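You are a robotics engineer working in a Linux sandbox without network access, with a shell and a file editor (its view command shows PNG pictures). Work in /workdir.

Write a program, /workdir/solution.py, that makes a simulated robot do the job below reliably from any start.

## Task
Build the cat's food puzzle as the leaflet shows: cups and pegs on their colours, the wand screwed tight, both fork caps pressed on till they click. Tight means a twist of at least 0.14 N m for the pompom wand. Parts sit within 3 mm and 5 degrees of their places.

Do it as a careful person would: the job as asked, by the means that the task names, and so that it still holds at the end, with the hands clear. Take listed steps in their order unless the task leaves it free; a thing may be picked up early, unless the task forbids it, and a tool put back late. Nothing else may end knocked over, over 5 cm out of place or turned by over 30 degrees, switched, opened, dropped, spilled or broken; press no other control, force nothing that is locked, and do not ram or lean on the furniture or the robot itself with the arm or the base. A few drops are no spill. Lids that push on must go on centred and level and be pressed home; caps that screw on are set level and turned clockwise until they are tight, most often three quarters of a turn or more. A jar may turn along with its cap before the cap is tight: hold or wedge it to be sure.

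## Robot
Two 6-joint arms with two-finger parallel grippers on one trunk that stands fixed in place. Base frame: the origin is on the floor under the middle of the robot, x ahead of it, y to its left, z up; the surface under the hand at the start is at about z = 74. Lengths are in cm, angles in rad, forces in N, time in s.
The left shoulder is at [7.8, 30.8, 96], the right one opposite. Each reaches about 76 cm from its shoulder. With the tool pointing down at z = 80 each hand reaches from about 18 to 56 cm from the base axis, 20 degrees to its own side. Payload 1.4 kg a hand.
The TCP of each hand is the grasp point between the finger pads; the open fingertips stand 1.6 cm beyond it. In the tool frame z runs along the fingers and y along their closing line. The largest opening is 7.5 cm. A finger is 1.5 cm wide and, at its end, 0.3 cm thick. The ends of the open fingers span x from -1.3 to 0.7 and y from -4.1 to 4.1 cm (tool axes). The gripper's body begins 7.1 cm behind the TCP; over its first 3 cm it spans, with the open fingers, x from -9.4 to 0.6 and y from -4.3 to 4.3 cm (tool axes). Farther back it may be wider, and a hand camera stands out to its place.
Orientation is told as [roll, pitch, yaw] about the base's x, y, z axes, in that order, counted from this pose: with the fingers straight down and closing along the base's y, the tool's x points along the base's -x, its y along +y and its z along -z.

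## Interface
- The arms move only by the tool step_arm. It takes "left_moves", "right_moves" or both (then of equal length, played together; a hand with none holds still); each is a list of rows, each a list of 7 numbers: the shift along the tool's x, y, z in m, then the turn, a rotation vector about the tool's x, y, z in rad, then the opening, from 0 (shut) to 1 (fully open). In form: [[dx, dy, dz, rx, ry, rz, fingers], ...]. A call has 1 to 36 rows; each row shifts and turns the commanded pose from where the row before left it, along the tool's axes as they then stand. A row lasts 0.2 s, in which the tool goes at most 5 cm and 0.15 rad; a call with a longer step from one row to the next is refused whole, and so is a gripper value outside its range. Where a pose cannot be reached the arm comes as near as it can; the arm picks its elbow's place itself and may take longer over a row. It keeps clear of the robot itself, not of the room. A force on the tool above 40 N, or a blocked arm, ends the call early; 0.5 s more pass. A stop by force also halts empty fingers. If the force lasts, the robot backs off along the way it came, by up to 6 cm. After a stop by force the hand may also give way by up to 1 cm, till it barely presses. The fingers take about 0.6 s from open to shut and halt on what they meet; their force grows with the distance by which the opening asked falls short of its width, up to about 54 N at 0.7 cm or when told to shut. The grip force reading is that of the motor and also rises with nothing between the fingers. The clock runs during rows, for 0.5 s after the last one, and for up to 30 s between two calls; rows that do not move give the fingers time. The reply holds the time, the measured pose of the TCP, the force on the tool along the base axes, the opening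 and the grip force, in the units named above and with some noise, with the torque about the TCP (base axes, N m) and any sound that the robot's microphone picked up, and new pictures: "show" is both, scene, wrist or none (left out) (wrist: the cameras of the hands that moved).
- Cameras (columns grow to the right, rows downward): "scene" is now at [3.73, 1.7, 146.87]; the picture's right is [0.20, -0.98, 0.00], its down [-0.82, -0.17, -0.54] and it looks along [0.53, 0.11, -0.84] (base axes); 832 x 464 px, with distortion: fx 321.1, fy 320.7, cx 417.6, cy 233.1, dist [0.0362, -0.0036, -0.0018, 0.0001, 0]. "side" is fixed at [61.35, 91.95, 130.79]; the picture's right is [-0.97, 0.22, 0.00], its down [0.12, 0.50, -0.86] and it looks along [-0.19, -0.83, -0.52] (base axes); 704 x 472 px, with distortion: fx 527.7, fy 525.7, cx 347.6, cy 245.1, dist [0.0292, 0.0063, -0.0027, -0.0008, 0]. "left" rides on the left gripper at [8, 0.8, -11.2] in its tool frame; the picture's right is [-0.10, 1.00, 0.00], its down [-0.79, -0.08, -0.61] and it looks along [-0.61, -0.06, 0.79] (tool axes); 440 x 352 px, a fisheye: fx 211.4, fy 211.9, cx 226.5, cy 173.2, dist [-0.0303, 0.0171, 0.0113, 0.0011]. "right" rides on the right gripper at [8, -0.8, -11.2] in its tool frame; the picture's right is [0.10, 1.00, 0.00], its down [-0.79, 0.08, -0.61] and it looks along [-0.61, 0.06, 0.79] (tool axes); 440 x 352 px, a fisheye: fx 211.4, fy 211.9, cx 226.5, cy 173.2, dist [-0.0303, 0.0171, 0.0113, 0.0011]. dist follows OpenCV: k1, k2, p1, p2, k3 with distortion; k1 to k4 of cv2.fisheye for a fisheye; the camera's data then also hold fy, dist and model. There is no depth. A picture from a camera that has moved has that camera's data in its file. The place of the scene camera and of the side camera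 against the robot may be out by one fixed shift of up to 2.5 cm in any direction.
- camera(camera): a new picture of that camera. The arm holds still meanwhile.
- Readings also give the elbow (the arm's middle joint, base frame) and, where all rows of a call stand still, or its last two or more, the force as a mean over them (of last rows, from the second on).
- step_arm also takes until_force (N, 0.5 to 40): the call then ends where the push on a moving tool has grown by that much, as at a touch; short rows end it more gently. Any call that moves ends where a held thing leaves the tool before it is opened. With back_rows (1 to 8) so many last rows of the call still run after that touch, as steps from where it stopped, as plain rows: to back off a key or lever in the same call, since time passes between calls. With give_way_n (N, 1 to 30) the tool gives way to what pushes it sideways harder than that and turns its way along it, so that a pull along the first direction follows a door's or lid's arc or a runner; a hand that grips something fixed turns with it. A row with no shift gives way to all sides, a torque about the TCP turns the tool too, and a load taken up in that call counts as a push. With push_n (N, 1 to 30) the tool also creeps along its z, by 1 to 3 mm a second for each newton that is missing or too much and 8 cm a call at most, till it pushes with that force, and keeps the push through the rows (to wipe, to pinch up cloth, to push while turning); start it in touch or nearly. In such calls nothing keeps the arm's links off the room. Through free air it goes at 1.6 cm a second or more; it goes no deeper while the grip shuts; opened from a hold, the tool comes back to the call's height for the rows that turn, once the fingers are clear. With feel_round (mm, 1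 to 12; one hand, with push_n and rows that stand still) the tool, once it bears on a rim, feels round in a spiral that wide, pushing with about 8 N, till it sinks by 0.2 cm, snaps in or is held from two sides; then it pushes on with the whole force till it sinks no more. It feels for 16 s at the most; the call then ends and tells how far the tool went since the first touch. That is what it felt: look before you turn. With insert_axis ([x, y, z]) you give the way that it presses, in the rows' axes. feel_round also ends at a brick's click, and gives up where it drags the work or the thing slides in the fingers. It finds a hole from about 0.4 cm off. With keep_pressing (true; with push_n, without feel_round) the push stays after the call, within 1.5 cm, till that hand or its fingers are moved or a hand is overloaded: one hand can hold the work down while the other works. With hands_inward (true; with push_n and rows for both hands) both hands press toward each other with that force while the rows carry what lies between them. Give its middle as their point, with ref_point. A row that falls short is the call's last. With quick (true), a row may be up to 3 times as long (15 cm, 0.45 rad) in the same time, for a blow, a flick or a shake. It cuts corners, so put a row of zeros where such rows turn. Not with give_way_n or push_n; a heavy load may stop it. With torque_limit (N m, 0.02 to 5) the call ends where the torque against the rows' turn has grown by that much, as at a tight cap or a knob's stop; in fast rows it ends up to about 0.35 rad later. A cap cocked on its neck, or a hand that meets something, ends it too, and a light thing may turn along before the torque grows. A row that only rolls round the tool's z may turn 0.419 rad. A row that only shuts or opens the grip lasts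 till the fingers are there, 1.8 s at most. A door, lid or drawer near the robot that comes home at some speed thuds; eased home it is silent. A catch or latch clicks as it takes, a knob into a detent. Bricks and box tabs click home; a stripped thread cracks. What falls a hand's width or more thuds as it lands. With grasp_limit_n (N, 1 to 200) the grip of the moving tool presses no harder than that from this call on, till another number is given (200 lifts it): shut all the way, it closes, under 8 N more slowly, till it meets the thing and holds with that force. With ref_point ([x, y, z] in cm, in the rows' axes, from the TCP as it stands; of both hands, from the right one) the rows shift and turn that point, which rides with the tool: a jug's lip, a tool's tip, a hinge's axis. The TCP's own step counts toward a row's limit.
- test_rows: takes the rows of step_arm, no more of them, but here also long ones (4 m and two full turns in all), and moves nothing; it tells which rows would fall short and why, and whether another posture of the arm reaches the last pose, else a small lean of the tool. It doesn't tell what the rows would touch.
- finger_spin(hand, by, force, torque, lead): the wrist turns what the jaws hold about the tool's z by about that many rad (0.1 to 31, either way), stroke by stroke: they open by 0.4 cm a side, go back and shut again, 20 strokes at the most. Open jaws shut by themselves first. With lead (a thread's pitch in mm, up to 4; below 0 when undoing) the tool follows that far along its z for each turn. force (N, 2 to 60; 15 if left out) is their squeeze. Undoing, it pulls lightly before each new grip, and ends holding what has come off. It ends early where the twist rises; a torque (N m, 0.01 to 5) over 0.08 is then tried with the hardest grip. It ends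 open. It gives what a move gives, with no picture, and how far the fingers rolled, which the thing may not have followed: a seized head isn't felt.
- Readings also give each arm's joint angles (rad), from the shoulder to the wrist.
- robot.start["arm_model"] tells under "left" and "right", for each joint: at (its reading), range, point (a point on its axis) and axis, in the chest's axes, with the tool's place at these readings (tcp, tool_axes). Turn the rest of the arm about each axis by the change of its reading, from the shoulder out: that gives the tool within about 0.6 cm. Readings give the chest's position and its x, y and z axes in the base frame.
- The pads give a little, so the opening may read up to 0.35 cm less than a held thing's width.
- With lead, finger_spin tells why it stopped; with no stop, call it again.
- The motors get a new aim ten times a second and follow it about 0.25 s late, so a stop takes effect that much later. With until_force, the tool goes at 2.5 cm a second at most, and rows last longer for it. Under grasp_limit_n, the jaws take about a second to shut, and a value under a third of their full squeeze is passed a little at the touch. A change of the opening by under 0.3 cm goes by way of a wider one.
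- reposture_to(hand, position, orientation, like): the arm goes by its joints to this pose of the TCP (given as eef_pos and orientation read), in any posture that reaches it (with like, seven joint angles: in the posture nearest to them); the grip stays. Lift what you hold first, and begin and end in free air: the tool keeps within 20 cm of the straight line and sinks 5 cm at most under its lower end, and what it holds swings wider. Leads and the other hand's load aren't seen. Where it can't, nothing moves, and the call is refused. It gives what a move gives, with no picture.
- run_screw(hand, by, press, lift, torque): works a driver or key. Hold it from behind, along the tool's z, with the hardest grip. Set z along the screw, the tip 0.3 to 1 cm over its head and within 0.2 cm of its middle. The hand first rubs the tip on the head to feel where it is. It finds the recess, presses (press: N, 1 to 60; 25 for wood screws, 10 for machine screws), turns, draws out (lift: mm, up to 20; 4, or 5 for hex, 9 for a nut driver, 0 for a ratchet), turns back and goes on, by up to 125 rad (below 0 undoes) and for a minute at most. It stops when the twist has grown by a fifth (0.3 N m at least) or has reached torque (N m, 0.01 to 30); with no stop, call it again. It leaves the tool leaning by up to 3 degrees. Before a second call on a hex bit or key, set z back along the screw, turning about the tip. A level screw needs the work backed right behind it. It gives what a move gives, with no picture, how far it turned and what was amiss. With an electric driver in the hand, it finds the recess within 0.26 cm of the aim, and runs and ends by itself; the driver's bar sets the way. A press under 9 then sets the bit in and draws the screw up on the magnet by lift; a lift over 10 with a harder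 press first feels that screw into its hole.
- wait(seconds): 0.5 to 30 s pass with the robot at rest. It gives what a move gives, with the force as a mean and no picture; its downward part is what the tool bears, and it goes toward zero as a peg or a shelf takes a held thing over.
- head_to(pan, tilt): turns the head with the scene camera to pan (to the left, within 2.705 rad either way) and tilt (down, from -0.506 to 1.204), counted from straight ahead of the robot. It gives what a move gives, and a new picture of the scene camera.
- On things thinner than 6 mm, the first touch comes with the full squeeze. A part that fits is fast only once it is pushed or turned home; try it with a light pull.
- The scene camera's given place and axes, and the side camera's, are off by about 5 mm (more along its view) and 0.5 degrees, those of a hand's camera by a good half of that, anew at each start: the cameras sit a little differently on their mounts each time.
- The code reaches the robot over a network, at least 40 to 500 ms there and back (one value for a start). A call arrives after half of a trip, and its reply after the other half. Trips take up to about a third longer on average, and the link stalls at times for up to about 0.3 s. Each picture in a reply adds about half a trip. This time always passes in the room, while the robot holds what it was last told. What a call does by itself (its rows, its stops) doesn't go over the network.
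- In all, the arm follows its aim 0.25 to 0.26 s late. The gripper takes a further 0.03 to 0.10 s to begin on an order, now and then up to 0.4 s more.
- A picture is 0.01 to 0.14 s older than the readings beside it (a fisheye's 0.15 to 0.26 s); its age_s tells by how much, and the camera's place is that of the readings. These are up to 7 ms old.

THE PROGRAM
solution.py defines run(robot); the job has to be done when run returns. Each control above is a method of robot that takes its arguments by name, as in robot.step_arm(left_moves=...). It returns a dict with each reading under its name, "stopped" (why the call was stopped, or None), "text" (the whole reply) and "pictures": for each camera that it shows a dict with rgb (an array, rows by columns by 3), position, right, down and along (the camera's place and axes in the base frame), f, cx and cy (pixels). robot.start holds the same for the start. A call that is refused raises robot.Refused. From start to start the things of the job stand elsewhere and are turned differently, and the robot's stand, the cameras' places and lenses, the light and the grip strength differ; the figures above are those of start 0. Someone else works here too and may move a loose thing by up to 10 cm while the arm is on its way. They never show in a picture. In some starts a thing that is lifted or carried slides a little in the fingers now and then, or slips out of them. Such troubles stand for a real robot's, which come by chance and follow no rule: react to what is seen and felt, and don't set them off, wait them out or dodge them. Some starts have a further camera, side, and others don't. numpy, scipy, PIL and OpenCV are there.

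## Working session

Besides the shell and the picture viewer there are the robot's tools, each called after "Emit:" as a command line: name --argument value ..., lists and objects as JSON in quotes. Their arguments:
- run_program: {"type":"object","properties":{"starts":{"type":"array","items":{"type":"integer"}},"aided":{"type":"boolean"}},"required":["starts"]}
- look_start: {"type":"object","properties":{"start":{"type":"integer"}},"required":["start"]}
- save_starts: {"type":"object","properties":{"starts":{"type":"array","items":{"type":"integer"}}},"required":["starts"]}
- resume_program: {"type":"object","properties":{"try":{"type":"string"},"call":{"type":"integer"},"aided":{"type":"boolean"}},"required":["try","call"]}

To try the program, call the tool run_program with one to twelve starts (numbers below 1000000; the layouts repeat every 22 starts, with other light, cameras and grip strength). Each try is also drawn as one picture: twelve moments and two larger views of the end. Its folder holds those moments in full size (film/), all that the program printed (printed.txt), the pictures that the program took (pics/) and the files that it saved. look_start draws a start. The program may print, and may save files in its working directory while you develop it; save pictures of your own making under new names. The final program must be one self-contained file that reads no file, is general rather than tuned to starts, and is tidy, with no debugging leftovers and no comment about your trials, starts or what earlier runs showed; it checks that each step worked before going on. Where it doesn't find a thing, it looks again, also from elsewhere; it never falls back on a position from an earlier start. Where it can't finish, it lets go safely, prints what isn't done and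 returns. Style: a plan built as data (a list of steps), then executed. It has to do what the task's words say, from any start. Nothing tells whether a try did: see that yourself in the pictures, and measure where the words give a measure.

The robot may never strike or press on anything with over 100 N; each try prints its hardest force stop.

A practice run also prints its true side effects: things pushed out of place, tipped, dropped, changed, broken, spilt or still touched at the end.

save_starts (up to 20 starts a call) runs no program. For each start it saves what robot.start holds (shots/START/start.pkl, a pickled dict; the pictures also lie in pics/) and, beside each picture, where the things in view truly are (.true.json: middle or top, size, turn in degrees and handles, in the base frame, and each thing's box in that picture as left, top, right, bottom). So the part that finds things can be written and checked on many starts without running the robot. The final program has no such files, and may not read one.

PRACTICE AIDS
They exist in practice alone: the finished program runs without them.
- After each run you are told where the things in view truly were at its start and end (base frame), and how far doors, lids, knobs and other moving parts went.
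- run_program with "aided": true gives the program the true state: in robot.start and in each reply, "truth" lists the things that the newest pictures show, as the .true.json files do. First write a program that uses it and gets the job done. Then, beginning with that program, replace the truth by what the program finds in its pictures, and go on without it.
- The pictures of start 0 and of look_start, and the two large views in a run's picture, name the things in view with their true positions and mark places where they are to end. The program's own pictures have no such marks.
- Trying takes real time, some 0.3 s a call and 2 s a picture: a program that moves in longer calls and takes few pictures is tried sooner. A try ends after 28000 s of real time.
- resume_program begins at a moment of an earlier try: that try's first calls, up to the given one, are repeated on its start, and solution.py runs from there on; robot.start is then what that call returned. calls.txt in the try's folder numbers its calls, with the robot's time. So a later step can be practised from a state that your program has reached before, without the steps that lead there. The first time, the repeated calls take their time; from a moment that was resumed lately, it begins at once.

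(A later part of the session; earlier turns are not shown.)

```bash
cd /workdir; wc -l src/*; cat mk.sh; cat dev/hook.py
```

```text
  170 src/a_geometry.py
  202 src/b_shapes.py
  243 src/c_vision.py
  117 src/d_world.py
  109 src/e_find.py
  310 src/f_plan.py
  260 src/g_arm.py
  144 src/h_cell.py
  293 src/i_skills.py
  183 src/j_main.py
 2031 total
#!/bin/sh
# usage: mk.sh final | mk.sh [-s state.pkl] [python statements...]
cd /workdir
if [ "$1" = "final" ]; then cat src/[a-j]_*.py > solution.py; else
S=""; if [ "$1" = "-s" ]; then S=$2; shift 2; fi
cat src/[a-j]_*.py dev/hook.py dev/traces.py > solution.py
if [ -n "$S" ]; then python3 -c "import base64;print('BLOB=%r'%base64.b64encode(open('$S','rb').read()))" >> solution.py; fi
for x in "$@"; do echo "$x" >> solution.py; done; fi
python3 -c "exec(open('solution.py').read(),{})"
# ======== DEV HOOK
import pickle,time,base64,zlib,traceback,os,io
np.set_printoptions(precision=2,suppress=True,linewidth=200)
G_=globals(); ST={'n':0,'t':0,'depth':0,'cpu':time.process_time(),'wall':time.time()}; BLOB=None; ONLY=None
def say(*a):
    with open('say.txt','a') as f: print('%4d %4.0fs'%(ST['n'],ST['t']),' '*ST['depth'],*a,file=f)
def tw(t): return '[%s]d [%s]mm'%(' '.join('%.1f'%x for x in t[:3]/DEG),' '.join('%.1f'%x for x in t[3:]*10))
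def ps(T): return 'None' if T is None else '(%.1f %.1f %.1f y%.0f l%.0f)'%(*T[:3,3],heading(T)/DEG,math.acos(np.clip(T[2,2],-1,1))/DEG)
class Spy:
    def __init__(s,robot): s.r=robot; s.start=robot.start; s.Refused=robot.Refused
    def __getattr__(s,name):
        def call(**kw):
            try: r=getattr(s.r,name)(**kw)
            except s.Refused as e: say('REFUSED',name,e); raise
            ST['n']+=1; ST['t']=r.get('time_s',ST['t'])
            odd=[l for l in r.get('text','').split('\n') if l and not any(k in l for k in ('time_s','_eef_pos','_orientation','_force:','mean force','_wrist_torque','_grip_width','_joint angles','_elbow','joints allow','chest ','head pan','stops so far'))]
            if odd: say('~',name,*[o[:230] for o in odd])
            return r
        return call
def overlay(view,things,centre,name,r=70,scale=3):
    name='%04d_%s'%(ST['n'],name.replace(' ','_'))
    im=cv2.resize(view.rgb,None,fx=scale,fy=scale,interpolation=cv2.INTER_CUBIC)
    for t in things:
        if t.T is None: continue
        l=match(view,outline(view,t,getattr(view,'things',things)),2)
        if not len(l.points): continue
        for p,o in zip(view.project(apply(t.T,l.points)),l.agreeing(view)): cv2.circle(im,(int(round(((p[0]+.5)*scale-.5)*8)),int(round(((p[1]+.5)*scale-.5)*8))),8,(0,255,0) if o else (255,0,255),-1,cv2.LINE_AA,3)
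    if r:
        im=cv2.copyMakeBorder(im,900,900,900,900,0); x,y=(np.clip(view.project(centre),0,view.size)*scale+900).astype(int); im=im[y-r*scale:y+r*scale,x-r*scale:x+r*scale]
    if view.fisheye: im=im[::-1,::-1]
    im=np.ascontiguousarray(im); cv2.putText(im,name,(3,14),0,0.5,(255,255,0)); os.makedirs('o',exist_ok=True); cv2.imwrite('o/%s.jpg'%name,im[...,::-1])
def status(arm,tag=''):
    r=arm.reply; s=arm.side
    say(tag,'lag',arm.lag()*10,'F',r[s+'_force'],'Tq',r[s+'_wrist_torque'],'w',arm.width,r[s+'_finger_force'],'STOP' if r['stopped'] else '')
def consts():
    C={('c',k):v for k,v in G_.items() if isinstance(v,type) and k in('Cell','World','Arm','Thing','Seat','Leg','Grasp','Place')}
    C.update({('s',k):v for k,v in SHAPES.items()}); C.update({('g',k,i):g for k,v in GRASPS.items() for i,g in enumerate(v)})
    C.update({('p',i,j):p for i,s in enumerate(PLAN) for j,p in enumerate(s.places)}); return C
def dump(cell,name):
    C={id(v):k for k,v in consts().items()}; C[id(cell.robot)]=('robot',)
    for a in cell.arms.values(): C[id(a.reply)]=('reply',)
    class P(pickle.Pickler):
        def persistent_id(s,o): return C.get(id(o))
    os.makedirs(name,exist_ok=True)
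    with open(name+'/%04d.pkl'%ST['n'],'wb') as f: P(f).dump((ST['n'],cell))
def restore(robot,blob):
    C=consts(); C['robot',]=robot; C['reply',]=robot.start
    class U(pickle.Unpickler):
        def persistent_load(s,k): return C[k]
    ST['n'],cell=U(io.BytesIO(blob)).load(); return cell
def trace(name,before=None,after=None,owner=None):
    f=G_[name] if owner is None else getattr(owner,name)
    def g(*a,**k):
        if before: 
            m=before(*a,**k)
            if m is not None: say(name,m)
        ST['depth']+=1
        try: r=f(*a,**k)
        finally: ST['depth']-=1
        if after:
            m=after(r,*a,**k)
            if m is not None: say('=',name,m)
        return r
    if owner is None:
        G_[name]=g
        for s in PLAN:
            if s.fasten is f: s.fasten=g
    else: setattr(owner,name,g)
def gname(g): 
    k,i=next(((k,v.index(g)) for k,v in GRASPS.items() if g in v),(0,-1)); return 'g%d t%.0f w%.1f'%(i,math.acos(-g.G[2,2])/DEG,g.width)
def sname(s): return '%s%s'%('table' if s.carrier is None else s.carrier.kind,ps(s.local))
def layout(w): return '\n'.join('      %s %s %s %s'%(t.kind,t.colour,ps(t.T),'F' if t.fitted else '' if t.carrier is None else t.carrier.kind) for t in [w.board,w.holder,w.leaflet]+w.parts)
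```

```bash
cd /workdir; cat src/a_geometry.py src/b_shapes.py
```

```text
"""Builds the cat's food puzzle with two arms, a head camera and two hand cameras.

Lengths are in cm and angles in rad. A pose is a 4 x 4 matrix in the base frame.
"""
import functools
import itertools
import math
from dataclasses import dataclass, field

import cv2
import numpy as np
from scipy.linalg import block_diag
from scipy.ndimage import gaussian_filter1d
from scipy.spatial import ConvexHull
from scipy.spatial.transform import Rotation

# ----------------------------------------------------------------------------- geometry

DEG = math.pi / 180
UP = np.array([0.0, 0.0, 1.0])
DOWN = np.diag([-1.0, 1.0, -1.0])


def rot(v):
    return cv2.Rodrigues(np.asarray(v, float))[0]


def rotvec(R):
    return Rotation.from_matrix(R).as_rotvec()


def rx(a):
    return rot([a, 0, 0])


def ry(a):
    return rot([0, a, 0])


def rz(a):
    return rot([0, 0, a])


def pose(R=None, p=(0, 0, 0)):
    T = np.eye(4)
    if R is not None:
        T[:3, :3] = R
    T[:3, 3] = p
    return T


def at(x, y, z, yaw=0.0):
    return pose(rz(yaw), (x, y, z))


def inv(T):
    return pose(T[:3, :3].T, -T[:3, :3].T @ T[:3, 3])


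def apply(T, points):
    return np.asarray(points, float) @ T[:3, :3].T + T[:3, 3]


def shifted(T, d):
    return pose(T[:3, :3], T[:3, 3] + d)


def raised(T, h):
    return shifted(T, h * UP)


def nudged(T, twist):
    """T turned about its own origin by twist[:3] and shifted by twist[3:], both in base axes."""
    return pose(rot(twist[:3]) @ T[:3, :3], T[:3, 3] + twist[3:])


def between(A, B):
    """The twist that nudges A to B."""
    return np.r_[rotvec(B[:3, :3] @ A[:3, :3].T), B[:3, 3] - A[:3, 3]]


def turned(T, v, about):
    R = rot(v)
    return pose(R @ T[:3, :3], about + R @ (T[:3, 3] - about))


def norm(v):
    return float(np.linalg.norm(v))


def unit(v):
    return v / (np.linalg.norm(v, axis=-1, keepdims=True) + 1e-12)


def wrap(a):
    return (a + math.pi) % (2 * math.pi) - math.pi


def heading(T):
    return math.atan2(T[1, 0], T[0, 0])


def angle(u, v):
    return math.acos(np.clip(unit(u) @ unit(v), -1, 1))


def aligning(u, v):
    """The rotation vector that takes direction u to v."""
    return unit(np.cross(u, v)) * angle(u, v)


def tool_axes(yaw, tilt=0.0):
    """Fingers closing level, pointing down and leaning by tilt toward the heading yaw."""
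    return rz(yaw) @ ry(-tilt) @ DOWN


# ----------------------------------------------------------------------------- kinematics

SIDE = {"left": 1.0, "right": -1.0}
JOINT_RANGE = np.array([[-2.58, 3.01], [-1.53, 2.05], [0.035, 3.05], [-1.535, 1.535], [0.035, 3.1], [-2.059, 2.059]])
UPPER_ARM, FOREARM, FOREARM_BEND = 26.4, math.hypot(24.5, 6.0), math.atan2(6.0, 24.5)
FLANGE = np.array([[0, 0, 1], [0, 1, 0], [-1, 0, 0.0]])


def arm_base(side):
    return np.array([6.0, 30.0 * SIDE[side], 96.0])


def forward(side, q):
    """The tool's pose at these joint angles, and the places of the elbow and the wrist."""
    s = SIDE[side]
    R = rz(-s * q[0])
    elbow = arm_base(side) + R @ [2, 0, 0] + R @ ry(q[1]) @ [0, 0, UPPER_ARM]
    R = R @ ry(q[1] + q[2] - math.pi / 2)
    wrist = elbow + R @ [24.5, 0, 6.0]
    R = R @ ry(q[3])
    hand = wrist + R @ [7.4, 0, 0]
    R = R @ rz(s * (q[4] - math.pi / 2)) @ rx(-s * q[5])
    return pose(R @ FLANGE, hand + R @ [16.63, 0, -4.4]), elbow, wrist


def joints(side, T):
    """Joint angles for one tool pose or a stack of them, and the reach to spare in cm."""
    s = SIDE[side]
    y, z = T[..., :3, 1], T[..., :3, 2]
    w = T[..., :3, 3] - 4.4 * T[..., :3, 0] - 16.63 * z - arm_base(side)
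    swing = np.arctan2(w[..., 1], w[..., 0])
    c, n = np.cos(swing), np.sin(swing)
    aside = np.arcsin(np.clip(c * z[..., 1] - n * z[..., 0], -1, 1))
    pitch = np.arctan2(-z[..., 2], c * z[..., 0] + n * z[..., 1])
    out = np.hypot(w[..., 0], w[..., 1]) - 2 - 7.4 * np.cos(pitch)
    high = w[..., 2] + 7.4 * np.sin(pitch)
    span = np.hypot(out, high)
    bend = np.arccos(np.clip((span**2 - UPPER_ARM**2 - FOREARM**2) / (2 * UPPER_ARM * FOREARM), -1, 1))
    shoulder = np.arctan2(out, high) - np.arctan2(FOREARM * np.sin(bend), UPPER_ARM + FOREARM * np.cos(bend))
    elbow = bend + FOREARM_BEND
    y_out, y_side = c * y[..., 0] + n * y[..., 1], c * y[..., 1] - n * y[..., 0]
    y_along = np.cos(pitch) * y_out - np.sin(pitch) * y[..., 2]
    roll = np.arctan2(np.sin(pitch) * y_out + np.cos(pitch) * y[..., 2], np.cos(aside) * y_side - np.sin(aside) * y_along)
    q = np.stack([-s * swing, shoulder, elbow, pitch - shoulder - elbow + math.pi / 2, math.pi / 2 + s * aside, -s * roll], -1)
    return q, UPPER_ARM + FOREARM - span


def room(side, T, offsets):
    """How far inside the arm's range a pose lies, in cm; a joint's degree counts as a quarter of a cm."""
    q, spare = joints(side, T)
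    inside = np.minimum(q - np.maximum(offsets, 0) - JOINT_RANGE[:, 0], JOINT_RANGE[:, 1] - q + np.minimum(offsets, 0)).min(-1)
    return np.minimum(spare, inside / DEG / 4)


# ----------------------------------------------------------------------------- shapes

TABLE = 74.0
COLOURS = {
    "table": (150, 151, 156), "wood": (225, 197, 148), "edge": (150, 115, 70), "hole": (75, 48, 22), "dark": (88, 62, 48),
    "pit": (22, 14, 10), "fork": (195, 148, 88), "black": (36, 36, 40), "white": (232, 232, 232), "steel": (175, 185, 200),
    "pink": (190, 112, 145), "purple": (100, 60, 132), "teal": (35, 105, 105), "orange": (215, 115, 35),
    "green": (68, 124, 70), "red": (175, 35, 28), "yellow": (190, 150, 35), "blue": (28, 70, 140),
    "red ring": (215, 75, 60), "yellow ring": (230, 208, 80), "blue ring": (68, 115, 175),
    "orange ring": (230, 152, 75), "green ring": (88, 148, 80), "robot": (52, 52, 54), "paper": (232, 228, 218),
}


class Solid:
    """A convex piece: the planes of its faces, and points along its edges with the two faces that meet there."""

    def __init__(self, corners, colour=None, ball=False, spacing=0.2):
        self.corners, self.colour, self.ball = np.asarray(corners, float), colour, ball
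        hull = ConvexHull(self.corners)
        self.planes, face = np.unique(np.round(hull.equations, 5) + 0.0, axis=0, return_inverse=True)
        face = face.ravel()
        self.middle = (self.corners.min(0) + self.corners.max(0)) / 2
        self.radius = np.linalg.norm(self.corners - self.middle, axis=1).max()
        points, tangents, faces = [], [], []
        for i, (simplex, neighbours) in enumerate(zip(hull.simplices, hull.neighbors)):
            for k, j in enumerate(neighbours):
                if j > i and self.planes[face[i], :3] @ self.planes[face[j], :3] < 0.9999:
                    a, b = self.corners[np.delete(simplex, k)]
                    n = max(1, round(norm(b - a) / spacing))
                    points.append(a + (b - a) * (np.arange(n)[:, None] + 0.5) / n)
                    tangents += [unit(b - a)] * n
                    faces += [(face[i], face[j])] * n
        self.points, self.tangents, self.faces = np.concatenate(points), np.array(tangents), np.array(faces)

    def silhouette(self, eye):
        if self.ball:
            d = eye - self.middle
            u = unit(np.cross(d, [0.3, 0.5, 0.8]))
            ring = circle(1, 48) @ [u, np.cross(unit(d), u)]
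            lean = min(self.radius / norm(d), 0.9)
            return self.middle + self.radius * (ring * math.sqrt(1 - lean**2) + unit(d) * lean), np.cross(unit(d), ring), ring
        front = (self.planes[:, :3] @ eye + self.planes[:, 3] > 0)[self.faces]
        rim = front[:, 0] != front[:, 1]
        return self.points[rim], self.tangents[rim], self.planes[self.faces[rim], :3].sum(1)

    def distance(self, points):
        return (points @ self.planes[:, :3].T + self.planes[:, 3]).max(-1)


def circle(r, n=32):
    a = np.arange(n) * 2 * math.pi / n
    return r * np.c_[np.cos(a), np.sin(a)]


def box(x, y, z, colour=None, spacing=0.2):
    """A box; each side is given by its two ends or by half its length."""
    return Solid(list(itertools.product(*[s if np.ndim(s) else (-s, s) for s in (x, y, z)])), colour, spacing=spacing)


def lathe(profile, colour=None, n=32, T=np.eye(4)):
    return Solid(apply(T, [(*p, z) for r, z in profile for p in circle(r, n)]), colour)


def slab(profile, half, colour=None):
    return Solid([(x, y, z) for y, z in profile for x in (-half, half)], colour)


def ball(r, z, colour):
    corners = [(*p, z + r * math.sin(a)) for a in np.linspace(-1.4, 1.4, 9) for p in circle(r * math.cos(a), 12)]
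    return Solid(corners, colour, ball=True)


def border(corners, z, inside, outside):
    """Points along a level, anticlockwise outline, each with its tangent, its normal and the colour on either side."""
    rows = []
    for a, b in zip(corners, np.roll(corners, -1, 0)):
        n, t = max(1, round(norm(b - a) / 0.3)), unit(b - a)
        rows += [(*(a + (b - a) * (i + 0.5) / n), z, *t, 0, t[1], -t[0], 0, *COLOURS[inside], *COLOURS[outside]) for i in range(n)]
    return rows


def disc(x, y, r):
    n = max(12, round(r * 24))
    return circle(r / math.cos(math.pi / n), n) + (x, y)


def oblong(x, y, dx, dy):
    return np.array([(x - dx, y - dy), (x + dx, y - dy), (x + dx, y + dy), (x - dx, y + dy)])


class Shape:
    """Convex solids that make up a thing, and patches on top of the first: each an outline, its colour and the one round it, if it is sharp."""

    def __init__(self, solids, patches=()):
        self.solids, self.patches, self.top = solids, patches, solids[0].corners[:, 2].max()
        self.markings = np.reshape([row for p in patches if p[2] for row in border(p[0], self.top, *p[1:])], (-1, 15))
        self.paint = np.zeros((640, 640, 3), np.uint8) if patches else None
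        for corners, colour, _ in patches:
            cv2.fillConvexPoly(self.paint, np.int32(np.round(20 * corners + 320)), COLOURS[colour])
        self.corners = np.concatenate([s.corners for s in solids])
        self.middle = (self.corners.min(0) + self.corners.max(0)) / 2
        self.radius = np.linalg.norm(self.corners - self.middle, axis=1).max()

    def edges(self, eye):
        parts = [np.c_[np.hstack(rim), np.zeros((len(rim[0]), 3))] for rim in (s.silhouette(eye) for s in self.solids)]
        m = self.markings[self.markings[:, 2] < eye[2]]
        rows = np.concatenate(parts + [np.c_[m[:, :9], tone(m[:, 9:12]) - tone(m[:, 12:])]])
        return rows[:, :3], rows[:, 3:6], rows[:, 6:9], rows[:, 9:]

    def painted(self, points, colours):
        """The colours of points on the thing, with the patches laid over."""
        x, y = np.int32(np.clip(np.round(20 * points[:, :2] + 320), 0, 639)).T
        paint = self.paint[y, x]
        return np.where((paint.any(1) & (abs(points[:, 2] - self.top) < 0.01))[:, None], paint, colours)

    def distance(self, points):
        return np.min([s.distance(points) for s in self.solids], 0)


@dataclass(eq=False)
class Thing:
    """Something in the room. A vague thing only hides and hinders: its shape is a rough one.

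    A thing with a carrier (the board or the holder) stands at the pose local on it and moves with it."""
    kind: str
    shape: Shape
    colour: str
    T: np.ndarray = None
    vague: bool = False
    carrier: object = None
    local: np.ndarray = None
    fitted: object = None

    @property
    def middle(self):
        return apply(self.T, self.shape.middle)

    def put(self, T, carrier=None):
        self.T, self.carrier, self.local = T, carrier, None if carrier is None else inv(carrier.T) @ T


BOARD_TOP, HOLDER_TOP = 2.4, 1.6
STUD = (1.6, 0.2)
FORK_SLOTS = [(-13.6, 5.0), (-2.6, 5.0)]
FENCE_SLOTS = [(6.6, -4.8), (10.2, -4.8), (13.8, -4.8)]
PEG_HOLES = {"green": [(7.0, 3.6), (11.4, 3.6)], "orange": [(4.8, 8.0), (9.2, 8.0), (13.6, 8.0)]}
CUP_WELLS = {"red": (-12.2, -6.6), "yellow": (-6.2, -6.6), "blue": (-0.2, -6.6)}
HOLDER_PLACES = {
    "fence": [at(u, -5, 0.4) for u in (-9.5, -5.5, -1.5)],
    "fork": [at(u, -5, 0.4) for u in (3.5, 8.5)],
    "tall peg": [at(u, v, 0.5) for u, v in ((-9.5, 3.5), (-0.3, 3.5), (-7.2, 8), (-4.9, 3.5), (-2.6, 8))],
    "wand": [at(7, 4.4, 0.4)],
}


def board_shape():
    patches = [patch for colour, p in CUP_WELLS.items() for patch in ((disc(*p, 2.8), colour + " ring", "wood"), (disc(*p, 2.15), "edge", None))]
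    patches += [(oblong(*p, 0.51, 1.81), "hole", "wood") for p in FORK_SLOTS] + [(oblong(*p, 0.32, 4.22), "hole", "wood") for p in FENCE_SLOTS]
    for colour, holes in PEG_HOLES.items():
        for p in holes:
            patches += [(disc(*p, 1.2), colour + " ring", "wood"), (disc(*p, 0.46), "hole", "wood")]
    return Shape([box(16, 10.5, (0, BOARD_TOP), spacing=0.5)], patches)


def peg_shape(height):
    return Shape([lathe([(0.45, 0), (0.45, 1.1)], n=24), lathe([(0.8, 1.1), (0.8, height - 0.4), (0.45, height)])])


def finger_shape(s):
    cuts = [(1.4, -0.42, 0.25), (0.8, -1.0, 0.41), (-0.5, -2.06, 0.56), (-2.5, -3.1, 1.23), (-4.4, -5.8, 2.08)]
    rings = [[(x, s * y, z) for x in (back, 0.6) for y in (0, thick)] for z, back, thick in cuts]
    return Shape([Solid(a + b) for a, b in zip(rings, rings[1:])])


LEVEL_AXIS = pose(ry(math.pi / 2) @ rz(math.pi / 6))
SHAPES = {
    "board": board_shape(),
    "holder": Shape([box(12, 10.5, (0, HOLDER_TOP), spacing=0.4)],
                    [(disc(*T[:2, 3], 0.5), "pit", "dark") for T in HOLDER_PLACES["tall peg"][3:]]),
    "leaflet": Shape([Solid([(x, y, z) for y in (-21, 21) for x, z in ((0, 0), (15, 26), (19, 0))], spacing=0.7)]),
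    "wand": Shape([lathe([(1.32, 0), (1.32, 2.35), (1.17, 2.5)], "black"), lathe([(0.41, 2.5), (0.41, 10.3)], n=24), ball(1.36, 11.5, "pink")]),
    "fork": Shape([box(0.5, 1.8, (0, 5.55))]
                  + [slab([(s * 1.8, 5), (s * 1.8, 7.4), (s * 0.85, 7.4), (s * 0.45, 7), (s * 0.45, 5)], 0.5) for s in (-1, 1)]),
    "drum": Shape([lathe([(2.45, -4.2), (2.45, 4.2)], n=6, T=LEVEL_AXIS), lathe([(0.4, -6.25), (0.4, 6.25)], "steel", 16, LEVEL_AXIS)]),
    "cap": Shape([box(0.8, 2.1, (0, 1.4))]),
    "short peg": peg_shape(4.5),
    "tall peg": peg_shape(6.8),
    "fence": Shape([box(0.3, 4.2, (0, 3.7))]
                   + [slab([(max(y - 1.4, -4.2), 3.7), (min(y + 1.4, 4.2), 3.7), (y, 4.4)], 0.3) for y in (-4.2, -1.4, 1.4, 4.2)]),
    "cup": Shape([lathe([(1.95, 0), (2.05, 3.0)], n=48)]),
    "lid": Shape([lathe([(1.75, 0), (1.75, 0.75)]), lathe([(2.25, 0.75), (2.25, 1.0)], n=48),
                  lathe([(0.6, 1.0), (0.6, 2.4)], n=24), lathe([(0.75, 2.4), (0.75, 3.0)], n=24)]),
}
FINGERS = {s: finger_shape(s) for s in (-1, 1)}
PALM = Shape([box((-9.4, 0.7), 7.2, (-9.5, -4.3)), box((-7.3, -1.5), 2.9, (-20, -9))])


def gripper(tool, width, vague=True):
    """The fingers and the palm, as things that show in the hand's own camera."""
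    return [Thing("finger", FINGERS[s], "robot", tool @ at(0, s * width / 2, 0), vague) for s in (-1, 1)] + [Thing("palm", PALM, "robot", tool, True)]
```

```bash
cd /workdir; cat src/c_vision.py src/d_world.py
```

```text
# ----------------------------------------------------------------------------- pictures

TONE_AXES = np.array([[0.707, 0.408, 0.26], [-0.707, 0.408, 0.26], [0.0, -0.816, 0.26]])
BLUR = 0.3


class View:
    """One picture with its lens, and the camera's pose as told (given) and as it is believed to be (T)."""

    def __init__(self, picture):
        self.rgb = np.asarray(picture["rgb"])
        self.image = self.rgb.astype(np.float32)
        U, _, V = np.linalg.svd(np.array([picture["right"], picture["down"], picture["along"]], float).T)
        self.given = pose(U @ V, picture["position"])
        self.T = self.given.copy()
        self.f = np.array([picture["f"], picture.get("fy", picture["f"])], float)
        self.centre = np.array([picture["cx"], picture["cy"]], float)
        self.k = np.r_[np.asarray(picture.get("dist", ()), float), np.zeros(5)][:5]
        self.fisheye = picture.get("model") == "fisheye"
        self.size = np.array(self.rgb.shape[1::-1])
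        self.tones = tone(cv2.GaussianBlur(self.image, (0, 0), 0.9)).astype(np.float32)

    @property
    def eye(self):
        return self.T[:3, 3]

    def project(self, points):
        Q, k = (np.asarray(points, float) - self.eye) @ self.T[:3, :3], self.k
        if self.fisheye:
            r = np.hypot(Q[..., 0], Q[..., 1]) + 1e-9
            t = np.arctan2(r, Q[..., 2])
            s = t * t
            flat = Q[..., :2] * (t * (1 + s * (k[0] + s * (k[1] + s * (k[2] + s * k[3])))) / r)[..., None]
        else:
            depth = np.maximum(Q[..., 2], 1e-3)
            x, y = np.clip(Q[..., 0] / depth, -2, 2), np.clip(Q[..., 1] / depth, -2, 2)
            s = x * x + y * y
            d = 1 + s * (k[0] + s * (k[1] + s * k[4]))
            flat = np.stack([x * d + 2 * k[2] * x * y + k[3] * (s + 2 * x * x),
                             y * d + k[2] * (s + 2 * y * y) + 2 * k[3] * x * y], -1)
        return flat * self.f + self.centre

    def rays(self, pixels):
        m, k = (np.asarray(pixels, float) - self.centre) / self.f, self.k
        if self.fisheye:
            d = np.linalg.norm(m, axis=-1, keepdims=True) + 1e-9
            t = d
            for _ in range(6):
                s = t * t
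                t = d / (1 + s * (k[0] + s * (k[1] + s * (k[2] + s * k[3]))))
            local = np.concatenate([m / d * np.sin(t), np.cos(t)], -1)
        else:
            m = cv2.undistortPoints(m.reshape(-1, 1, 2), np.eye(3), k).reshape(m.shape)
            local = unit(np.concatenate([m, np.ones(m.shape[:-1] + (1,))], -1))
        return local @ self.T[:3, :3].T

    def on_level(self, pixels, z):
        d = self.rays(pixels)
        return self.eye + d * ((z - self.eye[2]) / np.minimum(d[..., 2], -1e-3))[..., None]

    def shows(self, pixels, border=4):
        inside = ((pixels > border) & (pixels < self.size - 1 - border)).all(-1)
        return inside & (np.linalg.norm(pixels - self.centre, axis=-1) < 226 - border) if self.fisheye else inside

    def sample(self, pixels, image=None, how=cv2.INTER_CUBIC):
        image = self.image if image is None else image
        grid = pixels.reshape(-1, pixels.shape[-2], 2).astype(np.float32)
        values = cv2.remap(image, grid, None, how, borderMode=cv2.BORDER_REPLICATE)
        return values.reshape(pixels.shape[:-1] + image.shape[2:])


def tone(rgb):
    """Log colour as two hue axes and a brightness axis. Differences of tones don't depend on the light's colour."""
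    return np.log(np.clip(rgb, 0, 255) + 10.0) @ TONE_AXES


def cast(eye, rays, things, swell=0.0):
    """For each ray: how far off it meets the first thing, that thing's index (-1: none) and its colour."""
    far = np.where(rays[:, 2] < -1e-3, (TABLE - eye[2]) / np.minimum(rays[:, 2], -1e-3), 1e4)
    hit = np.full(len(rays), -1)
    colour = np.tile(np.array(COLOURS["table"], float), (len(rays), 1))
    for i, thing in enumerate(things):
        pad = swell if thing.vague else 0.0
        start, d = apply(inv(thing.T), eye), rays @ thing.T[:3, :3]
        for solid in thing.shape.solids:
            to = solid.middle - start
            near = np.flatnonzero(d @ to > math.sqrt(max(to @ to - (solid.radius + pad) ** 2, 0)) - 1e-6 - (norm(to) < solid.radius + pad) * 1e3)
            if not len(near):
                continue
            slope = d[near] @ solid.planes[:, :3].T
            t = -(solid.planes[:, :3] @ start + solid.planes[:, 3] - pad) / np.where(abs(slope) < 1e-9, 1e-9, slope)
            enter, leave = np.where(slope < 0, t, -1e9).max(1), np.where(slope >= 0, t, 1e9).min(1)
            first = (enter < leave) & (enter > 0) & (enter < far[near])
            near = near[first]
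            far[near], hit[near], colour[near] = enter[first], i, COLOURS[solid.colour or thing.colour]
        if thing.shape.patches:
            on = hit == i
            colour[on] = thing.shape.painted(start + d[on] * far[on, None], colour[on])
    return far, hit, colour


@dataclass
class Outline:
    """Points on a thing's visible edges (in its own frame), the edges' normals in the picture and the tone step across them."""
    thing: object
    points: np.ndarray
    normals: np.ndarray
    steps: np.ndarray
    pixels: np.ndarray = None
    found: np.ndarray = None
    like: np.ndarray = None

    def misses(self, view):
        return np.sum((view.project(apply(self.thing.T, self.points)) - self.pixels) * self.normals, 1)

    def agreeing(self, view, within=0.9):
        return self.found & (abs(self.misses(view)) < within) if len(self.points) else np.zeros(0, bool)


def outline(view, thing, things):
    """What should show of a thing's silhouette and markings among all the things."""
    local, tangent, outward, marked = thing.shape.edges(apply(inv(thing.T), view.eye))
    R = thing.T[:3, :3]
    points = apply(thing.T, local)
    pixels = view.project(points)
    along = view.project(points + 0.02 * tangent @ R.T) - pixels
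    normals = unit(along[:, ::-1] * [1, -1])
    normals *= np.sign(np.sum(normals * (view.project(points + 0.02 * outward @ R.T) - pixels), 1))[:, None]
    keep = view.shows(pixels) & ((points - view.eye) @ view.T[:3, 2] > 1)
    cell = np.c_[np.floor(pixels / 2.5), np.round(np.arctan2(normals[:, 1], normals[:, 0]) / 1.6)]
    keep = np.flatnonzero(keep)[np.unique(cell[keep], axis=0, return_index=True)[1]]
    local, points, pixels, normals, marked = local[keep], points[keep], pixels[keep], normals[keep], marked[keep]
    if not len(local):
        return Outline(thing, local, normals, marked, pixels, np.zeros(0, bool))
    things = [thing] + [t for t in things if t is not thing]
    rays = view.rays(pixels + np.array([0, -1.2, 2.0])[:, None, None] * normals)
    far, hit, colour = (a.reshape((3, -1) + a.shape[1:]) for a in cast(view.eye, rays.reshape(-1, 3), things, 0.25))
    vague = np.array([t.vague for t in things] + [False])[hit]
    depth = np.linalg.norm(points - view.eye, axis=1)
    plain = ~marked.any(1)
    steps = np.where(plain[:, None], tone(colour[1]) - tone(colour[2]), marked)
    keep = (far[0] > depth - 0.25) & (hit[1] == 0) & ~vague[2] & (np.linalg.norm(steps, axis=1) > 0.09)
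    keep &= np.where(plain, (hit[2] <= 0) | (far[2] > depth - 0.8), hit[2] == 0)
    return Outline(thing, local[keep], normals[keep], steps[keep], pixels[keep], np.zeros(keep.sum(), bool))


def likeness(seen, wanted):
    """How well tone steps in the picture match the wanted ones, from 0 to about 1."""
    size = np.linalg.norm(wanted, axis=-1)
    along = np.sum(seen * wanted, -1) / size
    return np.clip(along / np.minimum(0.7 * size, 0.35), 0, 1.3) * np.clip(along / (np.linalg.norm(seen, axis=-1) + 0.02), 0, 1) ** 2


def match(view, line, reach):
    """Moves each of an outline's pixels across its edge, by up to reach, to where the picture shows that edge."""
    if not len(line.points):
        return line
    s = np.arange(-reach - 2.5, reach + 2.51, 0.5)
    across = line.pixels[:, None] + s[:, None] * line.normals[:, None]
    side = (line.normals[:, ::-1] * [1, -1])[:, None]
    profile = np.clip(sum(view.sample(across + k * side) for k in (-0.8, 0, 0.8)) / 3, 0, 255)
    tones = tone(profile)
    step = tones[:, :-6] - tones[:, 6:]
    like = likeness(step, line.steps[:, None])
    strength = np.linalg.norm(step, axis=-1)
    score = like * (0.7 + 0.3 * strength / (strength.max(1, keepdims=True) + 1e-6)) * np.exp(-0.5 * (s[3:-3] / (0.9 * reach)) ** 2)
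    rows, j = np.arange(len(score)), score.argmax(1)
    slope = -gaussian_filter1d(np.einsum("nsc,nc->ns", profile, profile[rows, j] - profile[rows, j + 6]), 1.3, axis=1, order=1)
    near = np.clip(j[:, None] + 3 + np.arange(-3, 4), 1, len(s) - 2)
    k = near[rows, slope[rows[:, None], near].argmax(1)]
    a, b, c = slope[rows, k - 1], slope[rows, k], slope[rows, k + 1]
    offset = s[k] + 0.5 * np.clip(0.5 * (a - c) / (a - 2 * b + c - 1e-12), -1, 1)
    line.pixels = line.pixels + offset[:, None] * line.normals
    line.like = np.minimum(like[rows, j], 1)
    line.found = (line.like > 0.28) & (b >= a) & (b >= c)
    return line


def seek(view, line, about, spread, tries=1500, rounds=4):
    """Searches for the twist of a thing about a point that lays its outline best on the picture.

    The columns of spread are the twists it may take, each as long as is likely. Returns their weights and the score."""
    best, score = np.zeros(spread.shape[1]), 0.0
    if len(line.points) < 6:
        return best, score
    dice = np.random.default_rng(0)
    some = dice.permutation(len(line.points))[:150]
    points, normals, steps = apply(line.thing.T, line.points[some]) - about, line.normals[some], line.steps[some]
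    for k in range(rounds):
        weights = np.vstack([best, best + dice.normal(size=(tries, len(best))) * 1.2 * 0.4**k])
        twists = weights @ spread.T
        pixels = view.project(about + points @ Rotation.from_rotvec(twists[:, :3]).as_matrix().transpose(0, 2, 1) + twists[:, None, 3:])
        gap = max(1.3, 2.6 - 0.5 * k)
        inside, outside = (view.sample(pixels + s * gap * normals, view.tones, cv2.INTER_LINEAR) for s in (-1, 1))
        scores = (likeness(inside - outside, steps) * view.shows(pixels)).mean(1) - 0.003 * np.sum(weights**2, 1)
        best, score = weights[scores.argmax()], scores.max()
    return best, score


def levers(view, line, about):
    """How each miss of an outline grows with a twist of its thing about a point."""
    points = apply(line.thing.T, line.points)
    here = view.project(points)
    pull = np.stack([np.sum((view.project(points + 0.01 * e) - here) * line.normals, 1) for e in np.eye(3)], 1) / 0.01
    return np.c_[np.cross(points - about, pull), pull]


def trust(view, line, reach):
    """Weights of an outline's points in a fit: those far off count little, and many count as fewer."""
    scale = max(0.45, reach / 5)
    return line.found / (1 + (line.misses(view) / scale) ** 2) ** 1.5 / (scale**2 * max(1.5, math.sqrt(line.found.sum()) / 5))


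def fit(views, thing, things, freedom, reaches=(6, 4, 2.5, 2)):
    """Fits a thing's pose to pictures. The columns of freedom are the twists it may take, each as long as is likely.

    Blur makes a thing look a little stouter or slimmer than it is, so that is fitted along."""
    start, x = thing.T, np.zeros(freedom.shape[1] + 1)
    for reach in reaches:
        lines = [(view, match(view, outline(view, thing, things), reach)) for view in views]
        for _ in range(4):
            H, g = np.eye(len(x)), x.copy()
            for view, line in lines:
                if len(line.points):
                    J, w = np.c_[levers(view, line, thing.T[:3, 3]) @ freedom, np.full(len(line.points), BLUR)], trust(view, line, reach)
                    H += J.T @ (J * w[:, None])
                    g += J.T @ (w * (line.misses(view) + BLUR * x[-1]))
            x = x - np.linalg.solve(H, g)
            thing.T = nudged(start, freedom @ x[:-1])


def support(view, thing, things):
    """How many points of a thing's outline a picture bears out, and how many should show."""
    line = match(view, outline(view, thing, things), 2)
    return (np.sum(line.found * np.sqrt(line.like) * np.exp(-0.5 * line.misses(view) ** 2)) if len(line.points) else 0.0), len(line.points)


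def shown_well(view, thing, things):
    """How well a picture bears out a thing at its pose, from 0 to about 1."""
    good, shown = support(view, thing, things)
    return good / (shown + 3) if shown >= 8 else 0.0


# ----------------------------------------------------------------------------- what is known


def sagged(q, errors):
    """True joint angles from read ones: each joint has an offset, and four of them give under the arm's weight."""
    forearm = q[1] + q[2] - math.pi / 2
    hand = math.cos(forearm + q[3]) * math.sin(q[4])
    load = [0, math.sin(q[1]) + 0.8 * math.cos(forearm) + 0.3 * hand, math.cos(forearm) + 0.4 * hand, hand,
            math.sin(forearm + q[3]) * math.cos(q[4]), 0]
    return q + errors[:6] + load * np.r_[0, errors[6:10], 0]


def slopes(function, x):
    """The twists of a pose for a unit change of each of its arguments."""
    here = function(x)
    return np.array([between(here, function(x + 1e-4 * e)) for e in np.eye(len(x))]).T / 1e-4


def level_freedom(shift, turn):
    return np.diag([0, 0, turn, shift, shift, 0.0])[:, 2:5]


class World:
    """The things on the table, and one joint estimate of the errors of arms and cameras and of the places of board and holder."""

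    SLOTS = {"left": slice(0, 16), "right": slice(16, 32), "head": slice(32, 38), "board": slice(38, 41), "holder": slice(41, 44)}

    def __init__(self):
        arm = [0.04] * 6 + [0.015] * 4 + [0.004] * 3 + [0.25] * 3
        self.x = np.zeros(44)
        self.cov = np.diag(np.r_[arm, arm, [0.01] * 3, [1.5] * 3, [0.1, 3, 3] * 2] ** 2)
        self.board, self.holder = Thing("board", SHAPES["board"], "wood"), Thing("holder", SHAPES["holder"], "dark")
        self.leaflet = Thing("leaflet", SHAPES["leaflet"], "paper")
        self.parts, self.last_seen = [], {}

    @property
    def bases(self):
        return [t for t in (self.board, self.holder) if t.T is not None]

    def things(self, without=()):
        return [t for t in (self.board, self.holder, self.leaflet, *self.parts) if t.T is not None and t not in without]

    def arrange(self):
        for base in self.bases:
            yaw, x, y = self.x[self.SLOTS[base.kind]]
            base.T = at(x, y, TABLE, yaw)
        for part in self.parts:
            if part.carrier is not None and part.carrier.T is not None:
                part.T = part.carrier.T @ part.local

    def loosen(self, base, shift, turn, T=None):
        """Allows for the board or the holder having moved by about so much, or to about T."""
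        slot = self.SLOTS[base.kind]
        self.cov[slot, slot] += np.diag([turn, shift, shift]) ** 2
        if T is not None:
            self.x[slot], base.T = (heading(T), T[0, 3], T[1, 3]), T
            self.arrange()

    def lose(self, part, T):
        """Notes that a part is no longer at the pose T, and has to be looked for."""
        self.last_seen[part], part.fitted = T[:3, 3], None
        part.put(None)

    def errors(self, source, x=None):
        return (self.x if x is None else x)[self.SLOTS[source]]

    def absorb(self, view, camera, wobble, anchors, things, search=False):
        """Updates the estimate from the edges of the anchors in a picture, and sets the picture's pose.

        camera gives that pose from the estimate, and wobble is the covariance of what a single picture adds to it.
        The first anchor must be borne out. Returns how many points of its outline are, and how many should show."""
        x0, n = self.x.copy(), len(self.x)
        cov = block_diag(self.cov, wobble)
        moves_camera = np.c_[slopes(camera, x0), np.eye(6)]
        z = np.zeros(n + 6)

        def place():
            self.x = x0 + z[:n]
            self.arrange()
            view.T = nudged(camera(self.x), z[n:])

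        def moves(thing):
            """The twist of a thing against the camera, about the camera, for a change of each unknown."""
            twists = -moves_camera
            if thing.kind in self.SLOTS:
                twists[2:5, self.SLOTS[thing.kind]] += np.eye(3)
                twists[3:, self.SLOTS[thing.kind].start] += np.cross(UP, view.eye - thing.T[:3, 3])
            return twists

        place()
        if search:
            line = outline(view, anchors[0], things)
            M = moves(line.thing)
            spread = np.linalg.cholesky(M @ cov @ M.T)
            z = cov @ M.T @ np.linalg.solve(spread.T, seek(view, line, view.eye, spread)[0])
            place()
        prior = H = np.linalg.inv(cov)
        for reach in (5, 3, 2):
            lines = [match(view, outline(view, t, things), reach) for t in anchors]
            for _ in range(3):
                H, g = prior.copy(), prior @ z
                for line in lines:
                    if line.found.sum() > 8:
                        J, w = levers(view, line, view.eye) @ moves(line.thing), trust(view, line, reach)
                        H += J.T @ (J * w[:, None])
                        g += J.T @ (w * line.misses(view))
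                z = z - np.linalg.solve(H, g)
                place()
        good, shown = int(lines[0].agreeing(view).sum()), len(lines[0].points)
        if good > 0.35 * shown:
            self.cov = np.linalg.inv(H)[:n, :n]
        else:
            z = np.zeros(n + 6)
            place()
        return good, shown
```

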